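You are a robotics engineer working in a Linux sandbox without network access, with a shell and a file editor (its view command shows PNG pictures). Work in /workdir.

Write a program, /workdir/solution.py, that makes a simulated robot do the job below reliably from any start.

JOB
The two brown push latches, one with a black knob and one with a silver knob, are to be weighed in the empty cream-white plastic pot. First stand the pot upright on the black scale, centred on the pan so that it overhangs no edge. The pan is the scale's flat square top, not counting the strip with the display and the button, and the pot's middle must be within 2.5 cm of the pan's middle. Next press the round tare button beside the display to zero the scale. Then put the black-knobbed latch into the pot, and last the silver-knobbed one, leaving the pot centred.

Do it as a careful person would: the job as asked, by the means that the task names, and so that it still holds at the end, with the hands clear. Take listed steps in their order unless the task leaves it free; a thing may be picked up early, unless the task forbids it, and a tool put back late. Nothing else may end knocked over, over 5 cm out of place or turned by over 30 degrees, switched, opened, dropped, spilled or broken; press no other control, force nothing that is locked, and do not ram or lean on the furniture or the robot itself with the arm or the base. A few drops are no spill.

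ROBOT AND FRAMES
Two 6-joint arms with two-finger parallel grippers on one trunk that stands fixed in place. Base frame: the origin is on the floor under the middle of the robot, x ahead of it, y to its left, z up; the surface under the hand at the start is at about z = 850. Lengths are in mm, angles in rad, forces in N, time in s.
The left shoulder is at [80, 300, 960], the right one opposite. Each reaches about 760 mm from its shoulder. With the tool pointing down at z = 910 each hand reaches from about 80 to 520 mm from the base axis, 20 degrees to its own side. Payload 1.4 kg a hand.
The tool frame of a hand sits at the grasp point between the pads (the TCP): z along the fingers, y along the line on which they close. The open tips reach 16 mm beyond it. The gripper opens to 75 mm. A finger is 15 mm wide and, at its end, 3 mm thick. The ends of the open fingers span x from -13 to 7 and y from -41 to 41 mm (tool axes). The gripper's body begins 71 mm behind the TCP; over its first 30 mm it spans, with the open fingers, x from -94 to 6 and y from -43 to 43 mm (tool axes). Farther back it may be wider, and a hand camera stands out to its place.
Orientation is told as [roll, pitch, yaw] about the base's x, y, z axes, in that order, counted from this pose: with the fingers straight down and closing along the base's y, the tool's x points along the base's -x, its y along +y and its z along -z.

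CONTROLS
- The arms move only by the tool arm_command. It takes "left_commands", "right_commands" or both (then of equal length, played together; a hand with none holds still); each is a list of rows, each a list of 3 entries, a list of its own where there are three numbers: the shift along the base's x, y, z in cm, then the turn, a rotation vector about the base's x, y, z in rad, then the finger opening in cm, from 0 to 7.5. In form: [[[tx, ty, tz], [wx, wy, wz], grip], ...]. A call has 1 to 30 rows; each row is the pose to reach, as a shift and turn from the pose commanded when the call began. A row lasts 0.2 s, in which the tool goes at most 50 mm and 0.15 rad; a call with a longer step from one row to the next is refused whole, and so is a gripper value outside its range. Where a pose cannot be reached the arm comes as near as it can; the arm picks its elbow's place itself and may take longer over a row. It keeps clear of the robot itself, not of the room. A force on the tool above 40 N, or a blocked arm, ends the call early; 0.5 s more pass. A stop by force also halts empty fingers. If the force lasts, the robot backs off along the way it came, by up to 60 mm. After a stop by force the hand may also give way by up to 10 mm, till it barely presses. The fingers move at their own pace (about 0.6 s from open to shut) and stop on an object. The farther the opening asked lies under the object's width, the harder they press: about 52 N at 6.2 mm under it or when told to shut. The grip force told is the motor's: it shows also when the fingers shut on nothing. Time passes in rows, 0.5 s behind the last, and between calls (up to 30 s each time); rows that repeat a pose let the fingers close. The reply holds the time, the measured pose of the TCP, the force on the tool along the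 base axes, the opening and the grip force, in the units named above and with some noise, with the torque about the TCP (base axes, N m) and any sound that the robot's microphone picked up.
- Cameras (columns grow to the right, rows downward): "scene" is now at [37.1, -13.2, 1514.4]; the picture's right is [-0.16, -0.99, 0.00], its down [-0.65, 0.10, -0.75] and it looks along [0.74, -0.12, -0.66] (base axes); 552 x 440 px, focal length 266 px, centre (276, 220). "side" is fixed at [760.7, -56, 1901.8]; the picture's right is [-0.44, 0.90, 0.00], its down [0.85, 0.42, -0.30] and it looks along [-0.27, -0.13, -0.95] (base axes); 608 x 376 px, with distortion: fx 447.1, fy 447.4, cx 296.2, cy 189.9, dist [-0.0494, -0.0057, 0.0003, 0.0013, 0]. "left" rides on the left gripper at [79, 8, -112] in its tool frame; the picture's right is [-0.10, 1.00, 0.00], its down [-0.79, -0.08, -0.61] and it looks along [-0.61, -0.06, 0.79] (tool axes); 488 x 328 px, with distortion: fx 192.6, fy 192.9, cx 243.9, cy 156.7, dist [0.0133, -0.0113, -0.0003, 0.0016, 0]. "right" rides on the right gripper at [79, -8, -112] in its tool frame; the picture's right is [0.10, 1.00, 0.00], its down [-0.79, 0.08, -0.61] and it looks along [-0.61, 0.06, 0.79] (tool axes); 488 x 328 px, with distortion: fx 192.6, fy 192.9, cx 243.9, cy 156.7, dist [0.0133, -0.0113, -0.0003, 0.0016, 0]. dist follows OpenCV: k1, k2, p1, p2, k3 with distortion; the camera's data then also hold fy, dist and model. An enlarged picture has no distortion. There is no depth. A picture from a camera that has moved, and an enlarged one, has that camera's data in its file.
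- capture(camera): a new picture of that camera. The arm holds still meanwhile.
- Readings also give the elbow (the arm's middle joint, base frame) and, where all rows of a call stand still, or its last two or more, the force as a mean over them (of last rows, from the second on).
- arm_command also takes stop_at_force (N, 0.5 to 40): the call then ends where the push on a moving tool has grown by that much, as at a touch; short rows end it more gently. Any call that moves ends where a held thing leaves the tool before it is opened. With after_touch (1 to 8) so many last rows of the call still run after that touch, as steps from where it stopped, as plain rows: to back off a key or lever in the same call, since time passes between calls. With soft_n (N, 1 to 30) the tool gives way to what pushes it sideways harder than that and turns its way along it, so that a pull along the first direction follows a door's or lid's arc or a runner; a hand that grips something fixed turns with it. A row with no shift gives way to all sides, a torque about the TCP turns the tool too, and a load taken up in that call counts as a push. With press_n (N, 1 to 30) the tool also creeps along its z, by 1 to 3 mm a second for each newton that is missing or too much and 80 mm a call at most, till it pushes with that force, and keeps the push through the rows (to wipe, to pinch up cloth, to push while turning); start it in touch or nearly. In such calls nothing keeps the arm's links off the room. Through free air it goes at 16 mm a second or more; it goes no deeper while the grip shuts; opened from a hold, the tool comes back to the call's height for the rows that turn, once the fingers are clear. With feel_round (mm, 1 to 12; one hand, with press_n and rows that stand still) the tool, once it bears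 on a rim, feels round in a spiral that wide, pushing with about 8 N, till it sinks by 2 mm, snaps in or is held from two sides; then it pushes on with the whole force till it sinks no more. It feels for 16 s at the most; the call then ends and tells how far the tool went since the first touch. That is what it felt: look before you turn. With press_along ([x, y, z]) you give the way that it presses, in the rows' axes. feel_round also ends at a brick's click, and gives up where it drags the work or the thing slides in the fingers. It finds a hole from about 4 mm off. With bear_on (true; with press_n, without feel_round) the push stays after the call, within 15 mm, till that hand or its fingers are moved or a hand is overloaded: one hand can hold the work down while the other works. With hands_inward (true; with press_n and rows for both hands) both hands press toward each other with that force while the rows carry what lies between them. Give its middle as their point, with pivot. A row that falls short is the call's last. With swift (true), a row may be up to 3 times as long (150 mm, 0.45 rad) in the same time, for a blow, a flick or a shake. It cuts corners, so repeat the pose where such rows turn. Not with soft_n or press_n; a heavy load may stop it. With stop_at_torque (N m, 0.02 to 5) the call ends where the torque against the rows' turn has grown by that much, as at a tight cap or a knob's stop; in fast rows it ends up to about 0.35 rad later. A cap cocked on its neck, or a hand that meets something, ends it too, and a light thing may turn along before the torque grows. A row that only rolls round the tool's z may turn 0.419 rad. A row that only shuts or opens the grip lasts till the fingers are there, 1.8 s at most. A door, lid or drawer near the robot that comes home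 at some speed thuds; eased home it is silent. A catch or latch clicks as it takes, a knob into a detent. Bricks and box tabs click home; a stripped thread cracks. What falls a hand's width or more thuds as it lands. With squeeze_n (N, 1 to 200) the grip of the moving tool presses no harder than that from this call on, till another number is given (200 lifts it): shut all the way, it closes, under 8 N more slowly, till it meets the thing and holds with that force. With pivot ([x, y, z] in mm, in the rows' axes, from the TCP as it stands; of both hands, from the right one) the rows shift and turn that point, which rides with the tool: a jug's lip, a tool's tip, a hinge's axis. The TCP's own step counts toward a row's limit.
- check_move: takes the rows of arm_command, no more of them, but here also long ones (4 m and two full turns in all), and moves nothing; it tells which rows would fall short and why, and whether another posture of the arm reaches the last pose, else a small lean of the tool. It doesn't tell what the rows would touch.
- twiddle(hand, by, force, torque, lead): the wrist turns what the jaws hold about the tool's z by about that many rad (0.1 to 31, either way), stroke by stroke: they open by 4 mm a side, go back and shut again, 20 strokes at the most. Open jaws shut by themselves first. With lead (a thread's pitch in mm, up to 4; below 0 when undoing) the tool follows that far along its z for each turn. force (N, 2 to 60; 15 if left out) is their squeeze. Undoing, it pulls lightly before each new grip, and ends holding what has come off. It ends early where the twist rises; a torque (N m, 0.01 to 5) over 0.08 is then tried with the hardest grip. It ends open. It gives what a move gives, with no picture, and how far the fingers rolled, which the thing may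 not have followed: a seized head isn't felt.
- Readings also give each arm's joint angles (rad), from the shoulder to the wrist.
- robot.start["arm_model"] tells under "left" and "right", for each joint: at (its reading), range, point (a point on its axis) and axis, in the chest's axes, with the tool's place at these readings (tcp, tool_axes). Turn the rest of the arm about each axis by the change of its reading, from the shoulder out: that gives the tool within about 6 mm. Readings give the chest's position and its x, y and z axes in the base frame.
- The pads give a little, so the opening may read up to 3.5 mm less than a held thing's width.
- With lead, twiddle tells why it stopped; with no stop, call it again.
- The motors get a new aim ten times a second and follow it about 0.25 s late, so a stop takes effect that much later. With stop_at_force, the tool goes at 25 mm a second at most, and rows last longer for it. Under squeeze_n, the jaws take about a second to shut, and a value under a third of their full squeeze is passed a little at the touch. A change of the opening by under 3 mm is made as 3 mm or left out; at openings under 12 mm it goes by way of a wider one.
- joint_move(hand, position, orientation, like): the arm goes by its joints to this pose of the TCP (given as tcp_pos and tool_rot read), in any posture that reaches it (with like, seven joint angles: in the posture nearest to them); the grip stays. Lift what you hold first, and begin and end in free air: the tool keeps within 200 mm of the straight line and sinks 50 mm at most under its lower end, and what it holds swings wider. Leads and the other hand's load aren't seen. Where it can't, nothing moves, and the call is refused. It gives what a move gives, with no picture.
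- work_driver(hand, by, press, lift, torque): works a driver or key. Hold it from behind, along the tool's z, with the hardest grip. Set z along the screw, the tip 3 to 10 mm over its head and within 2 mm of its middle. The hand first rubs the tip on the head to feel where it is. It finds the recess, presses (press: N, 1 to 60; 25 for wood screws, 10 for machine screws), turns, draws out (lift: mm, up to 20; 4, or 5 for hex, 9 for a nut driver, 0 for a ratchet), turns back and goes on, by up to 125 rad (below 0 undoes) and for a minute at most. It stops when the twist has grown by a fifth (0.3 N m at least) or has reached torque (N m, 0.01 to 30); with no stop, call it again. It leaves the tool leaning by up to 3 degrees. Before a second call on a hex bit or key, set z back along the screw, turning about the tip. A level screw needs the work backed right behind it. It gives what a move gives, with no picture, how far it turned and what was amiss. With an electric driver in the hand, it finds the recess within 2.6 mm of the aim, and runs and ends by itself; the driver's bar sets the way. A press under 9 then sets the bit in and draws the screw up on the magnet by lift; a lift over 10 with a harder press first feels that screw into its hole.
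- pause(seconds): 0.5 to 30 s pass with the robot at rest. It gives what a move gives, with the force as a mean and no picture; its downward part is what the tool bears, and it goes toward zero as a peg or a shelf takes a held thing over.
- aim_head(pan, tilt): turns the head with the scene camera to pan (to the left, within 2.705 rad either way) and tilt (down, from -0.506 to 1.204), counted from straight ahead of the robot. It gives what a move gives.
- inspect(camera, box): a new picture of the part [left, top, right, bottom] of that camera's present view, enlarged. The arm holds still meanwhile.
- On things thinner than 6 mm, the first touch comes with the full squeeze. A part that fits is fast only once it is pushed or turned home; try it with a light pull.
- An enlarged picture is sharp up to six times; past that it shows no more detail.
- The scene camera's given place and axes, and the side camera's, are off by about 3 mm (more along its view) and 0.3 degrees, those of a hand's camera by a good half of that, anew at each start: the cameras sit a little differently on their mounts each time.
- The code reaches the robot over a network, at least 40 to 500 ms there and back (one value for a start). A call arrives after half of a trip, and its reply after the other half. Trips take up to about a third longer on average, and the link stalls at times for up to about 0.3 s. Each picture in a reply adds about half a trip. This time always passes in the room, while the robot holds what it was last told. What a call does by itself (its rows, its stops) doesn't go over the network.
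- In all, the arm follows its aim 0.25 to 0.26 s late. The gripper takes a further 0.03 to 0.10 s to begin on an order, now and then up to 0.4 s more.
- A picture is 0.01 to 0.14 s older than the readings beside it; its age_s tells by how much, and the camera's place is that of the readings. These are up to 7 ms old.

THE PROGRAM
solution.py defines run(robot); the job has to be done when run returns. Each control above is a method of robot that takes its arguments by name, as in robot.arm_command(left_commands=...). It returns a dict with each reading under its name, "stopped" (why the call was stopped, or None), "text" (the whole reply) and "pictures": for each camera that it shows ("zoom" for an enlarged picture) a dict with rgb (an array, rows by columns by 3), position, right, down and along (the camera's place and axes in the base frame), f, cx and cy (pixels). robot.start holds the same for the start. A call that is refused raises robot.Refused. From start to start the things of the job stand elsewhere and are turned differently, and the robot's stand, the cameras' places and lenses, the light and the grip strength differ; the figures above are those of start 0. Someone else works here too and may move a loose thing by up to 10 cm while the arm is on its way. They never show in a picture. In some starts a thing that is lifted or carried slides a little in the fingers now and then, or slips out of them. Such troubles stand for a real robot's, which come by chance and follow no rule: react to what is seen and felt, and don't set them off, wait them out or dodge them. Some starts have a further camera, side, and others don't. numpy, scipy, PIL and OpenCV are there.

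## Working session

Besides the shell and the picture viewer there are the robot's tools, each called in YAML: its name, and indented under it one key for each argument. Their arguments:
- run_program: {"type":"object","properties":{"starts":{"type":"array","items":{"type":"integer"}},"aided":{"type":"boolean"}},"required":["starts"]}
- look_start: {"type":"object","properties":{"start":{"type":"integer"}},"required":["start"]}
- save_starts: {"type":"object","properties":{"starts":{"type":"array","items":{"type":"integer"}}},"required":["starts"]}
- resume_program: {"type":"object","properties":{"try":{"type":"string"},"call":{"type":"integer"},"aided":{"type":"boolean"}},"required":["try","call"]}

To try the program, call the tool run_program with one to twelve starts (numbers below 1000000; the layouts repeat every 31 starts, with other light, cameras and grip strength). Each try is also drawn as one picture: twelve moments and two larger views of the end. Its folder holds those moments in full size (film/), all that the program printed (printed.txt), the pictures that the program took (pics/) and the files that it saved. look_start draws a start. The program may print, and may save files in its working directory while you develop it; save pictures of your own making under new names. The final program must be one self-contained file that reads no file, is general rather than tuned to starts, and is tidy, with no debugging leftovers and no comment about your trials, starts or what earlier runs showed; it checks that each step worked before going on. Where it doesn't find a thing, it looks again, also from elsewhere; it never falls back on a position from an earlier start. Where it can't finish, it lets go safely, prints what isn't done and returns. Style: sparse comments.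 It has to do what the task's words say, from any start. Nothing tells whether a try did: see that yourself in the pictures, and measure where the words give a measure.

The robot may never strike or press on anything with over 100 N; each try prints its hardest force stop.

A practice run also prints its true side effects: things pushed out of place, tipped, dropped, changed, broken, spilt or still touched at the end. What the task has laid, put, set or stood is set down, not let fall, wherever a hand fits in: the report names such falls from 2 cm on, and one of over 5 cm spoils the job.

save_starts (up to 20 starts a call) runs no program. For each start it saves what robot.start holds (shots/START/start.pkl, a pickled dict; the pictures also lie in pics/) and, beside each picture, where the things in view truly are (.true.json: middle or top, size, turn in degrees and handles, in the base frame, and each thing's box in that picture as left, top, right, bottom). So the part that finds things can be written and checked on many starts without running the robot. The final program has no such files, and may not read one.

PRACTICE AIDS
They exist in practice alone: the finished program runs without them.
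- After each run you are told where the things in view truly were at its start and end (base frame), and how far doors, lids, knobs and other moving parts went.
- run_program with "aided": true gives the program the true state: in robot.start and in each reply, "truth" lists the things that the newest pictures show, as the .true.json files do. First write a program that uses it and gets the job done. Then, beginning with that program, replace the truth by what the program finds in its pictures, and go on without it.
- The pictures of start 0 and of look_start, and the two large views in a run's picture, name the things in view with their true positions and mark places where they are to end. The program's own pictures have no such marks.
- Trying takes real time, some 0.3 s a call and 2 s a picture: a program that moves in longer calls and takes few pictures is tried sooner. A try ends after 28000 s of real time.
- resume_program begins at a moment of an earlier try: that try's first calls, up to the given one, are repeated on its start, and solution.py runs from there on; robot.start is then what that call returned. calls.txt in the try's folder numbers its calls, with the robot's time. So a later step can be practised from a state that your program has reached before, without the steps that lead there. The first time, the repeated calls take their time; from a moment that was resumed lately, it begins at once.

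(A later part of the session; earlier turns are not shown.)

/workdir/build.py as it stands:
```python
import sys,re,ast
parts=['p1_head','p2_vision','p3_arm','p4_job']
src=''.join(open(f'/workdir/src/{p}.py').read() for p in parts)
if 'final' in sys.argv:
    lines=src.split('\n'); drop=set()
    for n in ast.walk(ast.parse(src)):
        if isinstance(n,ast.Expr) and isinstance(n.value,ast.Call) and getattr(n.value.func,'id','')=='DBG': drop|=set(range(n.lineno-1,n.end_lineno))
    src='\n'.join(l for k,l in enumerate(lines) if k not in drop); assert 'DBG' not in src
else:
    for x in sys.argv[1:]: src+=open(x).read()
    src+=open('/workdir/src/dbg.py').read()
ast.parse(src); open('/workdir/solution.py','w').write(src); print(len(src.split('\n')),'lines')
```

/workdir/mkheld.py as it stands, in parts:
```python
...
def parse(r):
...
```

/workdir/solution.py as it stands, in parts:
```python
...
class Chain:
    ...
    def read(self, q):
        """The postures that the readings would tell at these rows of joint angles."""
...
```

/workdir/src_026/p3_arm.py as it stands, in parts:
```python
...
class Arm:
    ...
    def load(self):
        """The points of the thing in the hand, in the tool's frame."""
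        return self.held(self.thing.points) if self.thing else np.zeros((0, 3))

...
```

run_program:
  starts: [230,231,232,233,234,235,236,237,238,239,240,241]

```text
start 230: the program ran to its end; ended at 269 s after 162 calls; force stops 0; side effects: none; picture: runs/026_start230/film.png
truly, at the start (base frame, mm): plastic pot middle [523.0, 260.0, 900.0], turned 170.0 degrees; parts scale pan top [538.0, 62.0, 868.0], turned -90.0 degrees; parts scale tare button middle [434.0, 7.0, 869.0], slid to -0.0 (shut 0.0, open 2.0); push latch middle [470.0, -89.0, 865.0], turned 142.0 degrees; push latch middle [527.0, -179.0, 865.0], turned -112.0 degrees; parts scale middle [520.0, 62.0, 859.0], turned -90.0 degrees; charging socket middle [690.0, -88.0, 875.0], turned 0.0 degrees
truly, at the end (base frame, mm): plastic pot middle [548.0, 64.0, 918.0], turned 147.0 degrees; parts scale pan top [538.0, 62.0, 868.0], turned -90.0 degrees; parts scale tare button middle [434.0, 7.0, 869.0], slid to -0.0 (shut 0.0, open 2.0); push latch middle [549.0, 74.0, 887.0], turned -142.0 degrees; push latch middle [560.0, 42.0, 889.0], turned -143.0 degrees; van curtain middle [530.0, 699.0, 851.0], its own corners [[367.0, 909.0, 851.0], [367.0, 505.0, 851.0], [685.0, 497.0, 851.0], [684.0, 899.0, 851.0]], 100% lying open
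truly, parts that move: parts scale tare button slides from 0 (shut) to 2 (open) mm: -0 at the start, -0 to 1.8 on the way, -0 at the end
Done: the pot is centred, the scale was zeroed and both latches are in.
calls 162 pics 77 cpu 35

start 231: the program ran to its end; ended at 251 s after 165 calls; force stops 0; side effects: none; picture: runs/026_start231/film.png
truly, at the start (base frame, mm): plastic pot middle [557.0, 230.0, 900.0], turned 52.0 degrees; parts scale pan top [638.0, -98.0, 868.0], turned -90.0 degrees; parts scale tare button middle [534.0, -153.0, 869.0], slid to -0.0 (shut 0.0, open 2.0); push latch middle [569.0, -348.0, 865.0], turned -23.0 degrees; push latch middle [659.0, -386.0, 865.0], turned 150.0 degrees; parts scale middle [620.0, -98.0, 859.0], turned -90.0 degrees; charging socket middle [790.0, -248.0, 875.0], turned 0.0 degrees
truly, at the end (base frame, mm): plastic pot middle [635.0, -98.0, 918.0], turned 27.0 degrees; parts scale pan top [638.0, -98.0, 868.0], turned -90.0 degrees; parts scale tare button middle [534.0, -153.0, 869.0], slid to -0.0 (shut 0.0, open 2.0); push latch middle [639.0, -99.0, 887.0], turned 34.0 degrees; push latch middle [662.0, -92.0, 919.0], turned -7.0 degrees
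truly, parts that move: parts scale tare button slides from 0 (shut) to 2 (open) mm: -0 at the start, -0 to 1.8 on the way, -0 at the end
Done: the pot is centred, the scale was zeroed and both latches are in.
calls 165 pics 74 cpu 31

start 232: the program ran to its end; ended at 271 s after 180 calls; force stops 0; side effects: none; picture: runs/026_start232/film.png
truly, at the start (base frame, mm): plastic pot middle [430.0, 111.0, 900.0], turned -175.0 degrees; parts scale pan top [471.0, -100.0, 868.0], turned -90.0 degrees; parts scale tare button middle [367.0, -155.0, 869.0], slid to -0.0 (shut 0.0, open 2.0); push latch middle [357.0, -256.0, 865.0], turned 178.0 degrees; push latch middle [411.0, -362.0, 865.0], turned -124.0 degrees; parts scale middle [453.0, -100.0, 859.0], turned -90.0 degrees; charging socket middle [623.0, -250.0, 875.0], turned 0.0 degrees; van curtain middle [530.0, 649.0, 851.0], its own corners [[367.0, 859.0, 851.0], [367.0, 455.0, 851.0], [685.0, 447.0, 851.0], [684.0, 849.0, 851.0]], 100% lying open
truly, at the end (base frame, mm): plastic pot middle [477.0, -98.0, 918.0], turned 162.0 degrees; parts scale pan top [471.0, -100.0, 868.0], turned -90.0 degrees; parts scale tare button middle [367.0, -155.0, 869.0], slid to -0.0 (shut 0.0, open 2.0); push latch middle [476.0, -88.0, 887.0], turned -126.0 degrees; push latch middle [482.0, -116.0, 903.0], turned -171.0 degrees; van curtain middle [530.0, 649.0, 851.0], its own corners [[367.0, 859.0, 851.0], [367.0, 455.0, 851.0], [685.0, 447.0, 851.0], [684.0, 849.0, 851.0]], 100% lying open
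truly, parts that move: parts scale tare button slides from 0 (shut) to 2 (open) mm: -0 at the start, -0 to 2 on the way, -0 at the end
Setback: the latch is not where it was expected
Done: the pot is centred, the scale was zeroed and both latches are in.
calls 180 pics 85 cpu 42

start 233: the program ran to its end; ended at 222 s after 163 calls; force stops 0; side effects: none; picture: runs/026_start233/film.png
truly, at the start (base frame, mm): plastic pot middle [440.0, 200.0, 900.0], turned 22.0 degrees; parts scale pan top [538.0, -104.0, 868.0], turned -90.0 degrees; parts scale tare button middle [434.0, -159.0, 869.0], slid to -0.0 (shut 0.0, open 2.0); push latch middle [420.0, -272.0, 865.0], turned -52.0 degrees; push latch middle [615.0, -381.0, 865.0], turned 124.0 degrees; parts scale middle [520.0, -104.0, 859.0], turned -90.0 degrees; charging socket middle [690.0, -254.0, 875.0], turned 0.0 degrees
truly, at the end (base frame, mm): plastic pot middle [547.0, -104.0, 918.0], turned 3.0 degrees; parts scale pan top [538.0, -104.0, 868.0], turned -90.0 degrees; parts scale tare button middle [434.0, -159.0, 869.0], slid to -0.0 (shut 0.0, open 2.0); push latch middle [538.0, -108.0, 887.0], turned 28.0 degrees; push latch middle [559.0, -98.0, 909.0], turned -153.0 degrees; van curtain middle [530.0, 749.0, 851.0], its own corners [[367.0, 959.0, 851.0], [367.0, 555.0, 851.0], [685.0, 547.0, 851.0], [684.0, 949.0, 851.0]], 100% lying open
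truly, parts that move: parts scale tare button slides from 0 (shut) to 2 (open) mm: -0 at the start, -0 to 2 on the way, -0 at the end
Done: the pot is centred, the scale was zeroed and both latches are in.
calls 163 pics 74 cpu 34

start 234: the program ran to its end; ended at 286 s after 211 calls; force stops 0; side effects: none; picture: runs/026_start234/film.png
truly, at the start (base frame, mm): plastic pot middle [457.0, 251.0, 900.0], turned 104.0 degrees; parts scale pan top [538.0, 11.0, 868.0], turned -90.0 degrees; parts scale tare button middle [434.0, -44.0, 869.0], slid to -0.0 (shut 0.0, open 2.0); push latch middle [411.0, -120.0, 865.0], turned -22.0 degrees; push latch middle [624.0, -270.0, 865.0], turned -136.0 degrees; parts scale middle [520.0, 11.0, 859.0], turned -90.0 degrees; charging socket middle [690.0, -139.0, 875.0], turned 0.0 degrees
truly, at the end (base frame, mm): plastic pot middle [541.0, 8.0, 918.0], turned 76.0 degrees; parts scale pan top [538.0, 11.0, 868.0], turned -90.0 degrees; parts scale tare button middle [434.0, -44.0, 869.0], slid to -0.0 (shut 0.0, open 2.0); push latch middle [533.0, 2.0, 887.0], turned 26.0 degrees; push latch middle [553.0, 13.0, 909.0], turned 179.0 degrees; van curtain middle [530.0, 699.0, 851.0], its own corners [[367.0, 909.0, 851.0], [367.0, 505.0, 851.0], [685.0, 497.0, 851.0], [684.0, 899.0, 851.0]], 100% lying open
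truly, parts that move: parts scale tare button slides from 0 (shut) to 2 (open) mm: -0 at the start, -0 to 2 on the way, -0 at the end
Setback: the pot is not where it was expected
Done: the pot is centred, the scale was zeroed and both latches are in.
calls 211 pics 99 cpu 46

start 235: the program ran to its end; ended at 265 s after 169 calls; force stops 0; side effects: none; picture: runs/026_start235/film.png
truly, at the start (base frame, mm): plastic pot middle [534.0, 235.0, 900.0], turned -152.0 degrees; parts scale pan top [633.0, 50.0, 868.0], turned -90.0 degrees; parts scale tare button middle [529.0, -5.0, 869.0], slid to -0.0 (shut 0.0, open 2.0); push latch middle [451.0, -133.0, 865.0], turned 13.0 degrees; push latch middle [662.0, -243.0, 865.0], turned 23.0 degrees; parts scale middle [615.0, 50.0, 859.0], turned -90.0 degrees; lining carpet piece middle [652.0, -632.0, 851.0], its own corners [[530.0, -507.0, 854.0], [525.0, -745.0, 851.0], [766.0, -752.0, 852.0], [771.0, -513.0, 851.0]], 100% lying open; charging socket middle [785.0, -100.0, 875.0], turned 0.0 degrees
truly, at the end (base frame, mm): plastic pot middle [637.0, 49.0, 918.0], turned -169.0 degrees; parts scale pan top [633.0, 50.0, 868.0], turned -90.0 degrees; parts scale tare button middle [529.0, -5.0, 869.0], slid to -0.0 (shut 0.0, open 2.0); push latch middle [628.0, 27.0, 898.0], turned -114.0 degrees; push latch middle [641.0, 66.0, 903.0], turned -6.0 degrees
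truly, parts that move: parts scale tare button slides from 0 (shut) to 2 (open) mm: -0 at the start, -0 to 2 on the way, -0 at the end
Done: the pot is centred, the scale was zeroed and both latches are in.
calls 169 pics 74 cpu 33

start 236: the program ran to its end; ended at 221 s after 162 calls; force stops 0; side effects: none; picture: runs/026_start236/film.png
truly, at the start (base frame, mm): plastic pot middle [555.0, 127.0, 900.0], turned 58.0 degrees; parts scale pan top [588.0, -166.0, 868.0], turned -90.0 degrees; parts scale tare button middle [484.0, -221.0, 869.0], slid to -0.0 (shut 0.0, open 2.0); push latch middle [416.0, -255.0, 865.0], turned -123.0 degrees; push latch middle [587.0, -395.0, 865.0], turned 20.0 degrees; parts scale middle [570.0, -166.0, 859.0], turned -90.0 degrees; charging socket middle [740.0, -316.0, 875.0], turned 0.0 degrees
truly, at the end (base frame, mm): plastic pot middle [599.0, -166.0, 918.0], turned 23.0 degrees; parts scale pan top [588.0, -166.0, 868.0], turned -90.0 degrees; parts scale tare button middle [484.0, -221.0, 869.0], slid to -0.0 (shut 0.0, open 2.0); push latch middle [590.0, -163.0, 887.0], turned 1.0 degrees; push latch middle [611.0, -171.0, 910.0], turned 29.0 degrees
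truly, parts that move: parts scale tare button slides from 0 (shut) to 2 (open) mm: -0 at the start, -0 to 1.7 on the way, -0 at the end
Done: the pot is centred, the scale was zeroed and both latches are in.
calls 162 pics 73 cpu 33

start 237: the program ran to its end; ended at 278 s after 182 calls; force stops 0; side effects: none; picture: runs/026_start237/film.png
truly, at the start (base frame, mm): plastic pot middle [472.0, 284.0, 900.0], turned -87.0 degrees; parts scale pan top [588.0, 8.0, 868.0], turned -90.0 degrees; parts scale tare button middle [484.0, -47.0, 869.0], slid to -0.0 (shut 0.0, open 2.0); push latch middle [418.0, -175.0, 865.0], turned -51.0 degrees; push latch middle [736.0, -229.0, 865.0], turned 151.0 degrees; parts scale middle [570.0, 8.0, 859.0], turned -90.0 degrees; charging socket middle [740.0, -142.0, 875.0], turned 0.0 degrees; van curtain middle [580.0, 599.0, 851.0], its own corners [[417.0, 809.0, 851.0], [417.0, 405.0, 851.0], [735.0, 397.0, 851.0], [734.0, 799.0, 851.0]], 100% lying open
truly, at the end (base frame, mm): plastic pot middle [589.0, 9.0, 918.0], turned -108.0 degrees; parts scale pan top [588.0, 8.0, 868.0], turned -90.0 degrees; parts scale tare button middle [484.0, -47.0, 869.0], slid to -0.0 (shut 0.0, open 2.0); push latch middle [592.0, 0.0, 887.0], turned 172.0 degrees; push latch middle [589.0, 34.0, 889.0], turned 172.0 degrees; van curtain middle [580.0, 599.0, 851.0], its own corners [[417.0, 809.0, 851.0], [417.0, 405.0, 851.0], [735.0, 397.0, 851.0], [734.0, 799.0, 851.0]], 100% lying open
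truly, parts that move: parts scale tare button slides from 0 (shut) to 2 (open) mm: -0 at the start, -0 to 2 on the way, -0 at the end
Setback: the latch is not where it was expected
Done: the pot is centred, the scale was zeroed and both latches are in.
calls 182 pics 85 cpu 39

start 238: the program ran to its end; ended at 264 s after 172 calls; force stops 0; side effects: none; picture: runs/026_start238/film.png
truly, at the start (base frame, mm): plastic pot middle [539.0, 88.0, 900.0], turned -172.0 degrees; parts scale pan top [588.0, -139.0, 868.0], turned -90.0 degrees; parts scale tare button middle [484.0, -194.0, 869.0], slid to -0.0 (shut 0.0, open 2.0); push latch middle [557.0, -303.0, 865.0], turned -173.0 degrees; push latch middle [576.0, -378.0, 865.0], turned 120.0 degrees; parts scale middle [570.0, -139.0, 859.0], turned -90.0 degrees; charging socket middle [740.0, -289.0, 875.0], turned 0.0 degrees
truly, at the end (base frame, mm): plastic pot middle [590.0, -140.0, 918.0], turned 147.0 degrees; parts scale pan top [588.0, -139.0, 868.0], turned -90.0 degrees; parts scale tare button middle [484.0, -194.0, 869.0], slid to -0.0 (shut 0.0, open 2.0); push latch middle [597.0, -138.0, 887.0], turned -137.0 degrees; push latch middle [587.0, -152.0, 912.0], turned -160.0 degrees
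truly, parts that move: parts scale tare button slides from 0 (shut) to 2 (open) mm: -0 at the start, -0 to 2 on the way, -0 at the end
Setback: the latch is not where it was expected
Done: the pot is centred, the scale was zeroed and both latches are in.
calls 172 pics 83 cpu 37

start 239: the program ran to its end; ended at 269 s after 159 calls; force stops 0; side effects: none; picture: runs/026_start239/film.png
truly, at the start (base frame, mm): plastic pot middle [532.0, 354.0, 900.0], turned -145.0 degrees; parts scale pan top [538.0, 32.0, 868.0], turned -90.0 degrees; parts scale tare button middle [434.0, -23.0, 869.0], slid to -0.0 (shut 0.0, open 2.0); push latch middle [337.0, -172.0, 865.0], turned -23.0 degrees; push latch middle [472.0, -244.0, 865.0], turned 169.0 degrees; van curtain middle [530.0, 699.0, 851.0], its own corners [[367.0, 909.0, 851.0], [367.0, 505.0, 851.0], [685.0, 497.0, 851.0], [684.0, 899.0, 851.0]], 100% lying open; charging socket middle [690.0, -118.0, 875.0], turned 0.0 degrees; parts scale middle [520.0, 32.0, 859.0], turned -90.0 degrees
truly, at the end (base frame, mm): plastic pot middle [542.0, 32.0, 918.0], turned -171.0 degrees; parts scale pan top [538.0, 32.0, 868.0], turned -90.0 degrees; parts scale tare button middle [434.0, -23.0, 869.0], slid to -0.0 (shut 0.0, open 2.0); push latch middle [536.0, 26.0, 887.0], turned 28.0 degrees; push latch middle [548.0, 43.0, 911.0], turned -151.0 degrees; van curtain middle [530.0, 699.0, 851.0], its own corners [[367.0, 909.0, 851.0], [367.0, 505.0, 851.0], [685.0, 497.0, 851.0], [684.0, 899.0, 851.0]], 100% lying open
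truly, parts that move: parts scale tare button slides from 0 (shut) to 2 (open) mm: -0 at the start, -0 to 2 on the way, -0 at the end
Done: the pot is centred, the scale was zeroed and both latches are in.
calls 159 pics 74 cpu 35

start 240: the program ran to its end; ended at 282 s after 165 calls; force stops 0; side effects: none; picture: runs/026_start240/film.png
truly, at the start (base frame, mm): plastic pot middle [590.0, 149.0, 900.0], turned -155.0 degrees; parts scale pan top [588.0, -103.0, 868.0], turned -90.0 degrees; parts scale tare button middle [484.0, -158.0, 869.0], slid to -0.0 (shut 0.0, open 2.0); push latch middle [558.0, -230.0, 865.0], turned -27.0 degrees; push latch middle [700.0, -398.0, 865.0], turned -9.0 degrees; parts scale middle [570.0, -103.0, 859.0], turned -90.0 degrees; charging socket middle [740.0, -253.0, 875.0], turned 0.0 degrees; van curtain middle [580.0, 699.0, 851.0], its own corners [[417.0, 909.0, 851.0], [417.0, 505.0, 851.0], [735.0, 497.0, 851.0], [734.0, 899.0, 851.0]], 100% lying open
truly, at the end (base frame, mm): plastic pot middle [585.0, -104.0, 918.0], turned 167.0 degrees; parts scale pan top [588.0, -103.0, 868.0], turned -90.0 degrees; parts scale tare button middle [484.0, -158.0, 869.0], slid to -0.0 (shut 0.0, open 2.0); push latch middle [592.0, -97.0, 887.0], turned 13.0 degrees; push latch middle [578.0, -123.0, 913.0], turned -10.0 degrees
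truly, parts that move: parts scale tare button slides from 0 (shut) to 2 (open) mm: -0 at the start, -0 to 2 on the way, -0 at the end
Done: the pot is centred, the scale was zeroed and both latches are in.
calls 165 pics 74 cpu 31

start 241: the program ran to its end; ended at 222 s after 162 calls; force stops 0; side effects: none; picture: runs/026_start241/film.png
truly, at the start (base frame, mm): plastic pot middle [447.0, 165.0, 900.0], turned 67.0 degrees; parts scale pan top [588.0, -102.0, 868.0], turned -90.0 degrees; parts scale tare button middle [484.0, -157.0, 869.0], slid to -0.0 (shut 0.0, open 2.0); push latch middle [504.0, -333.0, 865.0], turned -123.0 degrees; push latch middle [659.0, -435.0, 865.0], turned -170.0 degrees; parts scale middle [570.0, -102.0, 859.0], turned -90.0 degrees; charging socket middle [740.0, -252.0, 875.0], turned 0.0 degrees; van curtain middle [580.0, 699.0, 851.0], its own corners [[417.0, 909.0, 851.0], [417.0, 505.0, 851.0], [735.0, 497.0, 851.0], [734.0, 899.0, 851.0]], 100% lying open
truly, at the end (base frame, mm): plastic pot middle [595.0, -95.0, 918.0], turned 35.0 degrees; parts scale pan top [588.0, -102.0, 868.0], turned -90.0 degrees; parts scale tare button middle [484.0, -157.0, 869.0], slid to -0.0 (shut 0.0, open 2.0); push latch middle [605.0, -95.0, 887.0], turned -172.0 degrees; push latch middle [585.0, -79.0, 910.0], turned -150.0 degrees
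truly, parts that move: parts scale tare button slides from 0 (shut) to 2 (open) mm: -0 at the start, -0 to 2 on the way, -0 at the end
Done: the pot is centred, the scale was zeroed and both latches are in.
calls 162 pics 73 cpu 33
```

```bash
cd /workdir && python build.py final && awk 'length>120' solution.py; cat > /tmp/unused.py <<'E'
import ast,re,collections
src=open('/workdir/solution.py').read(); t=ast.parse(src)
words=collections.Counter(re.findall(r'[A-Za-z_]\w*',src))
for n in ast.walk(t):
    if isinstance(n,(ast.FunctionDef,ast.ClassDef)) and words[n.name]<2: print('unused def',n.name)
    if isinstance(n,ast.FunctionDef):
        st={x.id for x in ast.walk(n) if isinstance(x,ast.Name) and isinstance(x.ctx,ast.Store)}|{a.arg for a in n.args.args}
        ld={x.id for x in ast.walk(n) if isinstance(x,ast.Name) and isinstance(x.ctx,ast.Load)}
        u=st-ld-{'_','self','cls'}
        if u: print(n.name,u)
for n in t.body:
    for x in ast.walk(n) if isinstance(n,(ast.Assign,ast.Import,ast.ImportFrom)) else []:
        name=x.id if isinstance(x,ast.Name) and isinstance(x.ctx,ast.Store) else (x.asname or x.name) if isinstance(x,ast.alias) else None
        if name and words[name]<2: print('unused',name)
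attrs_s={x.attr for x in ast.walk(t) if isinstance(x,ast.Attribute) and isinstance(x.ctx,ast.Store)}
attrs_l={x.attr for x in ast.walk(t) if isinstance(x,ast.Attribute) and isinstance(x.ctx,ast.Load)}
print('attrs',attrs_s-attrs_l)
E
python /tmp/unused.py; grep -n "open(\|print(" solution.py; grep -c "" solution.py; grep -n -B1 -A1 '^$' solution.py | awk -F'[-:]' 'BEGIN{p=-5;c=0} /^[0-9]+:$/{ if($1==p+1)c++; else c=1; p=$1; if(c>2)print "3 blank at",$1}'
python - <<'E'
import glob,cv2,numpy as np
ims=[]
for r in sorted(glob.glob('/workdir/runs/02[56]_*')):
    f=sorted(glob.glob(r+'/d*_display.jpg'))[-1]; im=cv2.imread(f); h,w=im.shape[:2]
    im=cv2.resize(im[h//4:3*h//4,w//4:3*w//4],(200,160)); cv2.putText(im,r[-3:],(2,14),0,.5,(0,0,255),2); ims.append(im)
cv2.imwrite('/workdir/v/disp_25_26.png',np.vstack([np.hstack(ims[k:k+6]) for k in range(0,24,6)]))
E
```

```text
1469 lines
unused def __call__
unused def __matmul__
attrs set()
1350:                print(f'While putting down: {reason}')
1356:                print(f'While clearing the hands: {reason}')
1460:                print('Done: the pot is centred, the scale was zeroed and both latches are in.')
1463:            print(f'Setback: {reason}')
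1468:    print('Not done:', ', '.join(job.left_to_do()) or 'the last check')
1468
```

View /workdir/v/disp_25_26.png

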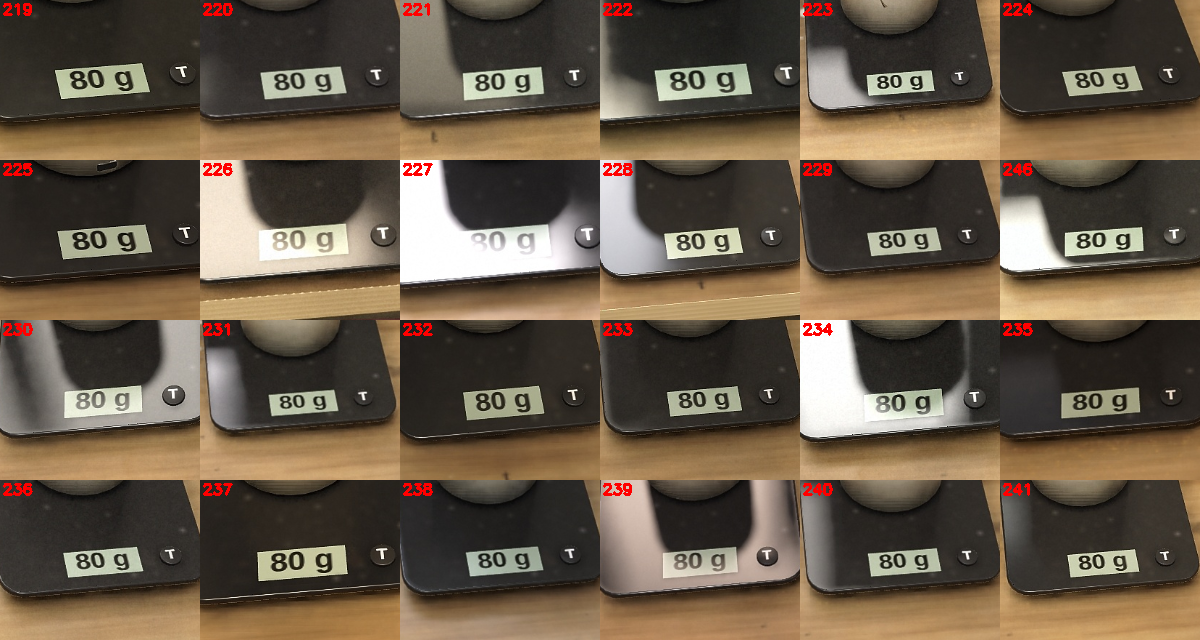

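```bash
cd /workdir && python build.py final && cp solution.py final_027.py && md5sum solution.py
```

```text
1469 lines
bce98f070419fe0e79240ea99b19fc8e  solution.py
```

run_program:
  starts: [242,243,244,245,247,248,249,5021,73418,250777,612345,987654]

```text
start 242: the program ran to its end; ended at 245 s after 162 calls; force stops 0; side effects: none; picture: runs/027_start242/film.png
truly, at the start (base frame, mm): plastic pot middle [579.0, 330.0, 900.0], turned 4.0 degrees; parts scale pan top [588.0, -17.0, 868.0], turned -90.0 degrees; parts scale tare button middle [484.0, -72.0, 869.0], slid to -0.0 (shut 0.0, open 2.0); push latch middle [535.0, -167.0, 865.0], turned -89.0 degrees; push latch middle [580.0, -249.0, 865.0], turned -106.0 degrees; van curtain middle [580.0, 699.0, 851.0], its own corners [[417.0, 909.0, 851.0], [417.0, 505.0, 851.0], [735.0, 497.0, 851.0], [734.0, 899.0, 851.0]], 100% lying open; parts scale middle [570.0, -17.0, 859.0], turned -90.0 degrees; charging socket middle [740.0, -167.0, 875.0], turned 0.0 degrees
truly, at the end (base frame, mm): plastic pot middle [588.0, -21.0, 918.0], turned -30.0 degrees; parts scale pan top [588.0, -17.0, 868.0], turned -90.0 degrees; parts scale tare button middle [484.0, -72.0, 869.0], slid to -0.0 (shut 0.0, open 2.0); push latch middle [596.0, -18.0, 887.0], turned -142.0 degrees; push latch middle [579.0, -29.0, 911.0], turned 28.0 degrees
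truly, parts that move: parts scale tare button slides from 0 (shut) to 2 (open) mm: -0 at the start, -0 to 2 on the way, -0 at the end
Done: the pot is centred, the scale was zeroed and both latches are in.

start 243: the program ran to its end; ended at 278 s after 159 calls; force stops 0; side effects: none; picture: runs/027_start243/film.png
truly, at the start (base frame, mm): plastic pot middle [510.0, 231.0, 900.0], turned 77.0 degrees; parts scale pan top [588.0, -95.0, 868.0], turned -90.0 degrees; parts scale tare button middle [484.0, -150.0, 869.0], slid to -0.0 (shut 0.0, open 2.0); push latch middle [470.0, -263.0, 865.0], turned 43.0 degrees; push latch middle [726.0, -345.0, 865.0], turned -116.0 degrees; parts scale middle [570.0, -95.0, 859.0], turned -90.0 degrees; charging socket middle [740.0, -245.0, 875.0], turned 0.0 degrees
truly, at the end (base frame, mm): plastic pot middle [597.0, -93.0, 918.0], turned 37.0 degrees; parts scale pan top [588.0, -95.0, 868.0], turned -90.0 degrees; parts scale tare button middle [484.0, -150.0, 869.0], slid to -0.0 (shut 0.0, open 2.0); push latch middle [596.0, -100.0, 887.0], turned 0.0 degrees; push latch middle [614.0, -91.0, 910.0], turned -86.0 degrees
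truly, parts that move: parts scale tare button slides from 0 (shut) to 2 (open) mm: -0 at the start, -0 to 2 on the way, -0 at the end
Done: the pot is centred, the scale was zeroed and both latches are in.

start 244: the program ran to its end; ended at 356 s after 245 calls; force stops 0; side effects: none; picture: runs/027_start244/film.png
truly, at the start (base frame, mm): plastic pot middle [448.0, 317.0, 900.0], turned 134.0 degrees; parts scale pan top [588.0, 125.0, 868.0], turned -90.0 degrees; parts scale tare button middle [484.0, 70.0, 869.0], slid to -0.0 (shut 0.0, open 2.0); push latch middle [470.0, -19.0, 865.0], turned -44.0 degrees; push latch middle [603.0, -51.0, 865.0], turned -167.0 degrees; van curtain middle [580.0, 699.0, 851.0], its own corners [[417.0, 909.0, 851.0], [417.0, 505.0, 851.0], [735.0, 497.0, 851.0], [734.0, 899.0, 851.0]], 100% lying open; charging socket middle [740.0, -25.0, 875.0], turned 0.0 degrees
truly, at the end (base frame, mm): plastic pot middle [591.0, 124.0, 918.0], turned 102.0 degrees; parts scale pan top [588.0, 125.0, 868.0], turned -90.0 degrees; parts scale tare button middle [484.0, 70.0, 869.0], slid to -0.0 (shut 0.0, open 2.0); push latch middle [588.0, 116.0, 887.0], turned 97.0 degrees; push latch middle [599.0, 139.0, 909.0], turned 149.0 degrees
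truly, parts that move: parts scale tare button slides from 0 (shut) to 2 (open) mm: -0 at the start, -0 to 2 on the way, -0 at the end
Setback: the right arm was stopped: stopped in row 6 (right hand): the held thing left the tool; the commanded pose is now the measured one
Done: the pot is centred, the scale was zeroed and both latches are in.

start 245: the program ran to its end; ended at 256 s after 180 calls; force stops 0; side effects: none; picture: runs/027_start245/film.png
truly, at the start (base frame, mm): plastic pot middle [576.0, 195.0, 900.0], turned -50.0 degrees; parts scale pan top [687.0, -50.0, 868.0], turned -90.0 degrees; parts scale tare button middle [583.0, -105.0, 869.0], slid to -0.0 (shut 0.0, open 2.0); push latch middle [512.0, -248.0, 865.0], turned -72.0 degrees; push latch middle [687.0, -337.0, 865.0], turned -127.0 degrees; parts scale middle [669.0, -50.0, 859.0], turned -90.0 degrees; van curtain middle [580.0, 699.0, 851.0], its own corners [[417.0, 909.0, 851.0], [417.0, 505.0, 851.0], [735.0, 497.0, 851.0], [734.0, 899.0, 851.0]], 100% lying open
truly, at the end (base frame, mm): plastic pot middle [688.0, -48.0, 918.0], turned -48.0 degrees; parts scale pan top [687.0, -50.0, 868.0], turned -90.0 degrees; parts scale tare button middle [583.0, -105.0, 869.0], slid to -0.0 (shut 0.0, open 2.0); push latch middle [677.0, -51.0, 888.0], turned 52.0 degrees; push latch middle [702.0, -45.0, 909.0], turned -111.0 degrees
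truly, parts that move: parts scale tare button slides from 0 (shut) to 2 (open) mm: -0 at the start, -0 to 2 on the way, -0 at the end
Setback: the latch is not where it was expected
Done: the pot is centred, the scale was zeroed and both latches are in.

start 247: the program ran to its end; ended at 235 s after 166 calls; force stops 0; side effects: none; picture: runs/027_start247/film.png
truly, at the start (base frame, mm): plastic pot middle [556.0, 259.0, 900.0], turned -78.0 degrees; parts scale pan top [688.0, -38.0, 868.0], turned -90.0 degrees; parts scale tare button middle [584.0, -93.0, 869.0], slid to -0.0 (shut 0.0, open 2.0); push latch middle [485.0, -187.0, 865.0], turned -96.0 degrees; push latch middle [663.0, -326.0, 865.0], turned 12.0 degrees; parts scale middle [670.0, -38.0, 859.0], turned -90.0 degrees; van curtain middle [680.0, 599.0, 851.0], its own corners [[517.0, 809.0, 851.0], [517.0, 405.0, 851.0], [835.0, 397.0, 851.0], [834.0, 799.0, 851.0]], 100% lying open
truly, at the end (base frame, mm): plastic pot middle [682.0, -45.0, 918.0], turned -100.0 degrees; parts scale pan top [688.0, -38.0, 868.0], turned -90.0 degrees; parts scale tare button middle [584.0, -93.0, 869.0], slid to -0.0 (shut 0.0, open 2.0); push latch middle [676.0, -32.0, 889.0], turned 37.0 degrees; push latch middle [691.0, -63.0, 889.0], turned 44.0 degrees
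truly, parts that move: parts scale tare button slides from 0 (shut) to 2 (open) mm: -0 at the start, -0 to 2 on the way, -0 at the end
Done: the pot is centred, the scale was zeroed and both latches are in.

start 248: the program ran to its end; ended at 223 s after 162 calls; force stops 0; side effects: none; picture: runs/027_start248/film.png
truly, at the start (base frame, mm): plastic pot middle [594.0, 83.0, 900.0], turned -139.0 degrees; parts scale pan top [538.0, -197.0, 868.0], turned -90.0 degrees; parts scale tare button middle [434.0, -252.0, 869.0], slid to -0.0 (shut 0.0, open 2.0); push latch middle [497.0, -425.0, 865.0], turned -30.0 degrees; push latch middle [670.0, -503.0, 865.0], turned 157.0 degrees; parts scale middle [520.0, -197.0, 859.0], turned -90.0 degrees; charging socket middle [690.0, -347.0, 875.0], turned 0.0 degrees; lining carpet piece middle [602.0, -682.0, 851.0], its own corners [[480.0, -557.0, 854.0], [475.0, -795.0, 851.0], [716.0, -802.0, 852.0], [721.0, -563.0, 851.0]], 100% lying open
truly, at the end (base frame, mm): plastic pot middle [539.0, -197.0, 918.0], turned 180.0 degrees; parts scale pan top [538.0, -197.0, 868.0], turned -90.0 degrees; parts scale tare button middle [434.0, -252.0, 869.0], slid to -0.0 (shut 0.0, open 2.0); push latch middle [544.0, -191.0, 887.0], turned -13.0 degrees; push latch middle [547.0, -218.0, 906.0], turned -148.0 degrees; van curtain middle [530.0, 749.0, 851.0], its own corners [[367.0, 959.0, 851.0], [367.0, 555.0, 851.0], [685.0, 547.0, 851.0], [684.0, 949.0, 851.0]], 100% lying open
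truly, parts that move: parts scale tare button slides from 0 (shut) to 2 (open) mm: -0 at the start, -0 to 2 on the way, -0 at the end
Done: the pot is centred, the scale was zeroed and both latches are in.

start 249: the program ran to its end; ended at 279 s after 195 calls; force stops 0; side effects: none; picture: runs/027_start249/film.png
truly, at the start (base frame, mm): plastic pot middle [518.0, 294.0, 900.0], turned 58.0 degrees; parts scale pan top [538.0, 49.0, 868.0], turned -90.0 degrees; parts scale tare button middle [434.0, -6.0, 869.0], slid to -0.0 (shut 0.0, open 2.0); push latch middle [432.0, -138.0, 865.0], turned -68.0 degrees; push latch middle [559.0, -164.0, 865.0], turned -96.0 degrees; parts scale middle [520.0, 49.0, 859.0], turned -90.0 degrees; charging socket middle [690.0, -101.0, 875.0], turned 0.0 degrees
truly, at the end (base frame, mm): plastic pot middle [545.0, 47.0, 918.0], turned 42.0 degrees; parts scale pan top [538.0, 49.0, 868.0], turned -90.0 degrees; parts scale tare button middle [434.0, -6.0, 869.0], slid to -0.0 (shut 0.0, open 2.0); push latch middle [540.0, 40.0, 887.0], turned -136.0 degrees; push latch middle [563.0, 65.0, 906.0], turned 158.0 degrees; van curtain middle [530.0, 699.0, 851.0], its own corners [[367.0, 909.0, 851.0], [367.0, 505.0, 851.0], [685.0, 497.0, 851.0], [684.0, 899.0, 851.0]], 100% lying open
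truly, parts that move: parts scale tare button slides from 0 (shut) to 2 (open) mm: -0 at the start, -0 to 1.8 on the way, -0 at the end
Setback: the right arm was stopped: stopped in row 7 (right hand): the held thing left the tool; the commanded pose is now the measured one
Done: the pot is centred, the scale was zeroed and both latches are in.

start 5021: the program ran to its end; ended at 262 s after 193 calls; force stops 0; side effects: none; picture: runs/027_start5021/film.png
truly, at the start (base frame, mm): plastic pot middle [556.0, 259.0, 900.0], turned -78.0 degrees; parts scale pan top [688.0, -38.0, 868.0], turned -90.0 degrees; parts scale tare button middle [584.0, -93.0, 869.0], slid to -0.0 (shut 0.0, open 2.0); push latch middle [485.0, -187.0, 865.0], turned -96.0 degrees; push latch middle [663.0, -326.0, 865.0], turned 12.0 degrees; parts scale middle [670.0, -38.0, 859.0], turned -90.0 degrees; van curtain middle [680.0, 599.0, 851.0], its own corners [[517.0, 809.0, 851.0], [517.0, 405.0, 851.0], [835.0, 397.0, 851.0], [834.0, 799.0, 851.0]], 100% lying open
truly, at the end (base frame, mm): plastic pot middle [684.0, -39.0, 918.0], turned -117.0 degrees; parts scale pan top [688.0, -38.0, 868.0], turned -90.0 degrees; parts scale tare button middle [584.0, -93.0, 869.0], slid to -0.0 (shut 0.0, open 2.0); push latch middle [698.0, -32.0, 906.0], turned -156.0 degrees; push latch middle [665.0, -47.0, 906.0], turned 29.0 degrees
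truly, parts that move: parts scale tare button slides from 0 (shut) to 2 (open) mm: -0 at the start, -0 to 1.9 on the way, -0 at the end
Setback: the left hand has met something on its way down
Setback: the latch is not where it was expected
Done: the pot is centred, the scale was zeroed and both latches are in.

start 73418: the program ran to its end; ended at 320 s after 212 calls; force stops 0; side effects: none; picture: runs/027_start73418/film.png
truly, at the start (base frame, mm): plastic pot middle [572.0, 206.0, 900.0], turned 64.0 degrees; parts scale pan top [538.0, -16.0, 868.0], turned -90.0 degrees; parts scale tare button middle [434.0, -71.0, 869.0], slid to -0.0 (shut 0.0, open 2.0); push latch middle [368.0, -118.0, 865.0], turned -113.0 degrees; push latch middle [589.0, -263.0, 865.0], turned -39.0 degrees; parts scale middle [520.0, -16.0, 859.0], turned -90.0 degrees; charging socket middle [690.0, -166.0, 875.0], turned 0.0 degrees; van curtain middle [530.0, 699.0, 851.0], its own corners [[367.0, 909.0, 851.0], [367.0, 505.0, 851.0], [685.0, 497.0, 851.0], [684.0, 899.0, 851.0]], 100% lying open
truly, at the end (base frame, mm): plastic pot middle [539.0, -15.0, 918.0], turned 41.0 degrees; parts scale pan top [538.0, -16.0, 868.0], turned -90.0 degrees; parts scale tare button middle [434.0, -71.0, 869.0], slid to -0.0 (shut 0.0, open 2.0); push latch middle [525.0, -8.0, 887.0], turned -120.0 degrees; push latch middle [550.0, -34.0, 894.0], turned 43.0 degrees; van curtain middle [530.0, 699.0, 851.0], its own corners [[367.0, 909.0, 851.0], [367.0, 505.0, 851.0], [685.0, 497.0, 851.0], [684.0, 899.0, 851.0]], 100% lying open
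truly, parts that move: parts scale tare button slides from 0 (shut) to 2 (open) mm: -0 at the start, -0 to 2 on the way, -0 at the end
Setback: the pot is not where it was expected
Done: the pot is centred, the scale was zeroed and both latches are in.

start 250777: the program ran to its end; ended at 325 s after 216 calls; force stops 0; side effects: none; picture: runs/027_start250777/film.png
truly, at the start (base frame, mm): plastic pot middle [534.0, 235.0, 900.0], turned -152.0 degrees; parts scale pan top [633.0, 50.0, 868.0], turned -90.0 degrees; parts scale tare button middle [529.0, -5.0, 869.0], slid to -0.0 (shut 0.0, open 2.0); push latch middle [451.0, -133.0, 865.0], turned 13.0 degrees; push latch middle [662.0, -243.0, 865.0], turned 23.0 degrees; parts scale middle [615.0, 50.0, 859.0], turned -90.0 degrees; lining carpet piece middle [652.0, -632.0, 851.0], its own corners [[530.0, -507.0, 854.0], [525.0, -745.0, 851.0], [766.0, -752.0, 852.0], [771.0, -513.0, 851.0]], 100% lying open; charging socket middle [785.0, -100.0, 875.0], turned 0.0 degrees
truly, at the end (base frame, mm): plastic pot middle [634.0, 50.0, 918.0], turned -164.0 degrees; parts scale pan top [633.0, 50.0, 868.0], turned -90.0 degrees; parts scale tare button middle [529.0, -5.0, 869.0], slid to -0.0 (shut 0.0, open 2.0); push latch middle [631.0, 53.0, 887.0], turned 8.0 degrees; push latch middle [647.0, 51.0, 921.0], turned 2.0 degrees
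truly, parts that move: parts scale tare button slides from 0 (shut) to 2 (open) mm: -0 at the start, -0 to 1.1 on the way, -0 at the end
Setback: the latch is not where it was expected
Done: the pot is centred, the scale was zeroed and both latches are in.

start 612345: the program ran to its end; ended at 244 s after 179 calls; force stops 0; side effects: none; picture: runs/027_start612345/film.png
truly, at the start (base frame, mm): plastic pot middle [629.0, -21.0, 900.0], turned 33.0 degrees; parts scale pan top [588.0, -190.0, 868.0], turned -90.0 degrees; parts scale tare button middle [484.0, -245.0, 869.0], slid to -0.0 (shut 0.0, open 2.0); push latch middle [440.0, -386.0, 865.0], turned 8.0 degrees; push latch middle [676.0, -508.0, 865.0], turned 124.0 degrees; parts scale middle [570.0, -190.0, 859.0], turned -90.0 degrees; charging socket middle [740.0, -340.0, 875.0], turned 0.0 degrees; van curtain middle [580.0, 649.0, 851.0], its own corners [[417.0, 859.0, 851.0], [417.0, 455.0, 851.0], [735.0, 447.0, 851.0], [734.0, 849.0, 851.0]], 100% lying open
truly, at the end (base frame, mm): plastic pot middle [598.0, -187.0, 918.0], turned 15.0 degrees; parts scale pan top [588.0, -190.0, 868.0], turned -90.0 degrees; parts scale tare button middle [484.0, -245.0, 869.0], slid to -0.0 (shut 0.0, open 2.0); push latch middle [605.0, -187.0, 887.0], turned 24.0 degrees; push latch middle [599.0, -186.0, 917.0], turned 158.0 degrees; van curtain middle [580.0, 649.0, 851.0], its own corners [[417.0, 859.0, 851.0], [417.0, 455.0, 851.0], [735.0, 447.0, 851.0], [734.0, 849.0, 851.0]], 100% lying open
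truly, parts that move: parts scale tare button slides from 0 (shut) to 2 (open) mm: -0 at the start, -0 to 2 on the way, -0 at the end
Setback: the latch is not where it was expected
Done: the pot is centred, the scale was zeroed and both latches are in.

start 987654: the program ran to its end; ended at 386 s after 203 calls; force stops 0; side effects: none; picture: runs/027_start987654/film.png
truly, at the start (base frame, mm): plastic pot middle [579.0, 330.0, 900.0], turned 4.0 degrees; parts scale pan top [588.0, -17.0, 868.0], turned -90.0 degrees; parts scale tare button middle [484.0, -72.0, 869.0], slid to -0.0 (shut 0.0, open 2.0); push latch middle [535.0, -167.0, 865.0], turned -89.0 degrees; push latch middle [580.0, -249.0, 865.0], turned -106.0 degrees; van curtain middle [580.0, 699.0, 851.0], its own corners [[417.0, 909.0, 851.0], [417.0, 505.0, 851.0], [735.0, 497.0, 851.0], [734.0, 899.0, 851.0]], 100% lying open; parts scale middle [570.0, -17.0, 859.0], turned -90.0 degrees; charging socket middle [740.0, -167.0, 875.0], turned 0.0 degrees
truly, at the end (base frame, mm): plastic pot middle [592.0, -21.0, 918.0], turned -37.0 degrees; parts scale pan top [588.0, -17.0, 868.0], turned -90.0 degrees; parts scale tare button middle [484.0, -72.0, 869.0], slid to -0.0 (shut 0.0, open 2.0); push latch middle [586.0, -26.0, 887.0], turned -169.0 degrees; push latch middle [591.0, -17.0, 917.0], turned 20.0 degrees
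truly, parts that move: parts scale tare button slides from 0 (shut) to 2 (open) mm: -0 at the start, -0 to 2 on the way, -0 at the end
Setback: the latch is not where it was expected
Setback: the right arm was stopped: stopped in row 3 (right hand): the held thing left the tool; the commanded pose is now the measured one
Done: the pot is centred, the scale was zeroed and both latches are in.
```

```bash
cd /workdir; cat > disp.py <<'E'
import glob,cv2,numpy as np,sys,json,os
ims=[]
for r in sorted(glob.glob('/workdir/runs/'+sys.argv[1])):
    fs=sorted(glob.glob(r+'/pics/*zoom*.png'))
    im=cv2.imread(fs[-1]); h,w=im.shape[:2]
    im=cv2.resize(im,(260,208)); cv2.putText(im,r.split('start')[-1],(2,14),0,.5,(0,0,255),2); ims.append(im)
while len(ims)%4: ims.append(ims[0]*0)
cv2.imwrite('/workdir/v/disp.png',np.vstack([np.hstack(ims[k:k+4]) for k in range(0,len(ims),4)]))
E
python disp.py '027_*'; ls runs/027_start5021 runs/027_start5021/pics | head -40; sed -n 1,75p runs/027_start5021/calls.txt | cut -c1-170
```

```text
runs/027_start5021:
calls.txt
film
film.png
pics
printed.txt
solution.py

runs/027_start5021/pics:
000_left.json
000_left.png
000_right.json
000_right.png
000_scene.json
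000_scene.png
000_side.json
000_side.png
008_scene.json
008_scene.png
009_zoom.json
009_zoom.png
010_zoom.json
010_zoom.png
011_zoom.json
011_zoom.png
012_zoom.json
012_zoom.png
014_scene.json
014_scene.png
015_zoom.json
015_zoom.png
016_zoom.json
016_zoom.png
017_zoom.json
017_zoom.png
018_zoom.json
018_zoom.png
019_zoom.json
019_zoom.png
020_zoom.json
1 3.0 s arm_command
2 6.4 s arm_command
3 9.4 s arm_command
4 12.8 s arm_command
5 13.9 s aim_head
6 13.9 s capture
7 14.1 s inspect
8 14.2 s inspect
9 14.3 s inspect
10 15.5 s inspect
11 16.6 s aim_head
12 16.7 s capture
13 16.8 s inspect
14 16.9 s inspect
15 17.0 s inspect
16 18.4 s inspect
17 18.5 s inspect
18 18.8 s inspect
19 19.3 s inspect
20 23.9 s arm_command
21 24.0 s capture
22 27.8 s arm_command
23 27.9 s capture
24 32.1 s arm_command
25 32.2 s capture
26 34.0 s arm_command
27 34.0 s capture
28 35.5 s arm_command
29 36.6 s arm_command
30 37.6 s arm_command
31 37.7 s capture
32 40.6 s arm_command
33 42.4 s arm_command
34 42.5 s capture
35 46.0 s arm_command
36 48.8 s arm_command
37 51.6 s arm_command
38 51.7 s capture
39 53.1 s arm_command
40 54.3 s arm_command
41 54.4 s capture
42 56.1 s arm_command
43 57.2 s arm_command
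44 58.4 s arm_command
45 59.6 s arm_command
46 60.8 s arm_command
47 63.0 s arm_command
48 64.2 s arm_command
49 64.3 s capture
50 66.4 s arm_command
51 67.6 s arm_command
52 68.8 s arm_command
53 69.8 s arm_command
54 71.0 s arm_command
55 72.3 s arm_command
56 74.9 s arm_command
57 76.5 s arm_command
58 82.9 s arm_command
59 83.9 s arm_command
60 85.0 s aim_head
61 85.0 s capture
62 85.1 s inspect
63 85.3 s inspect
64 85.4 s inspect
65 86.4 s inspect
66 86.5 s inspect
67 87.0 s inspect
68 87.2 s inspect
69 87.4 s inspect
70 87.9 s inspect
71 93.6 s arm_command
72 93.7 s capture
73 97.5 s arm_command
74 97.5 s capture
75 101.7 s arm_command
```

View /workdir/v/disp.png

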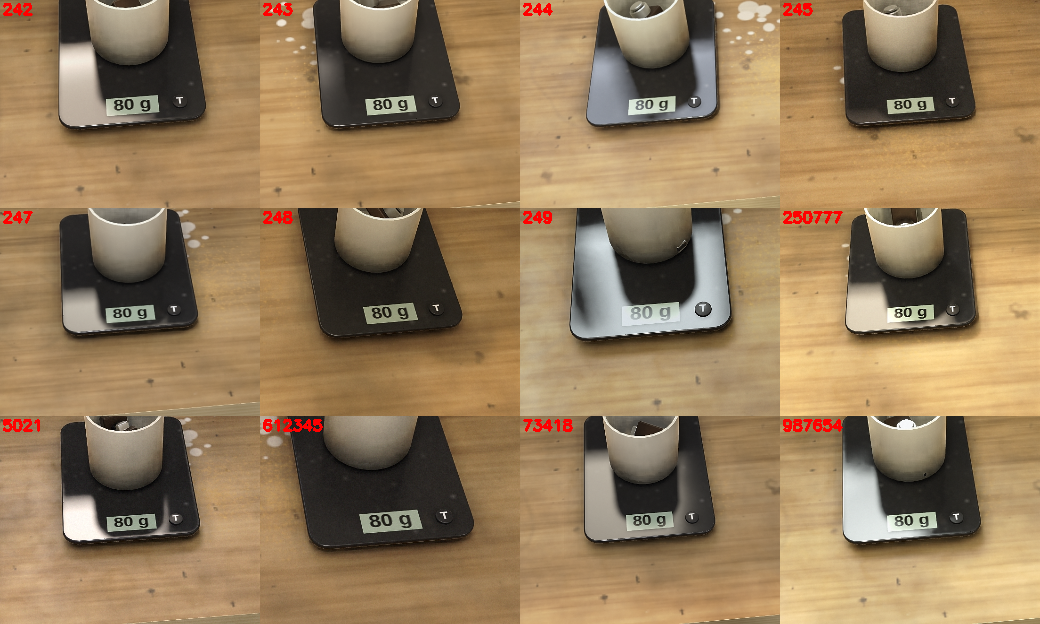

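```bash
cd /workdir && ls runs/027_start5021/pics | grep -v json | sed -n 18,40p | tr '\n' ' '; python - <<'E'
import glob,cv2,numpy as np,json
fs=[f for f in sorted(glob.glob('/workdir/runs/027_start5021/pics/0[3-5]*_left.png'))][-4:]
print(fs)
ims=[cv2.imread(f) for f in fs]
for f in fs: d=json.load(open(f[:-3]+'json')); print(f[-12:],d.get('position'),d.get('along'))
cv2.imwrite('/workdir/v/a.png',np.vstack([np.hstack(ims[:2]),np.hstack(ims[2:])]))
E
```

```text
024_left.png 026_left.png 029_left.png 031_left.png 036_left.png 039_left.png 045_left.png 048_left.png 058_left.png 073_scene.png 074_zoom.png 075_zoom.png 076_zoom.png 077_zoom.png 078_zoom.png 079_zoom.png 080_zoom.png 081_zoom.png 082_zoom.png 085_right.png 087_right.png 090_right.png 095_right.png ['/workdir/runs/027_start5021/pics/039_left.png', '/workdir/runs/027_start5021/pics/045_left.png', '/workdir/runs/027_start5021/pics/048_left.png', '/workdir/runs/027_start5021/pics/058_left.png']
039_left.png [414.7, 302.9, 933.9] [0.924, 0.0191, 0.3821]
045_left.png [589.2, 44.0, 937.8] [0.851, -0.3437, 0.3971]
048_left.png [587.9, 44.5, 928.3] [0.8537, -0.3497, 0.3858]
058_left.png [581.6, 46.7, 933.6] [0.8671, -0.3614, 0.3428]
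```

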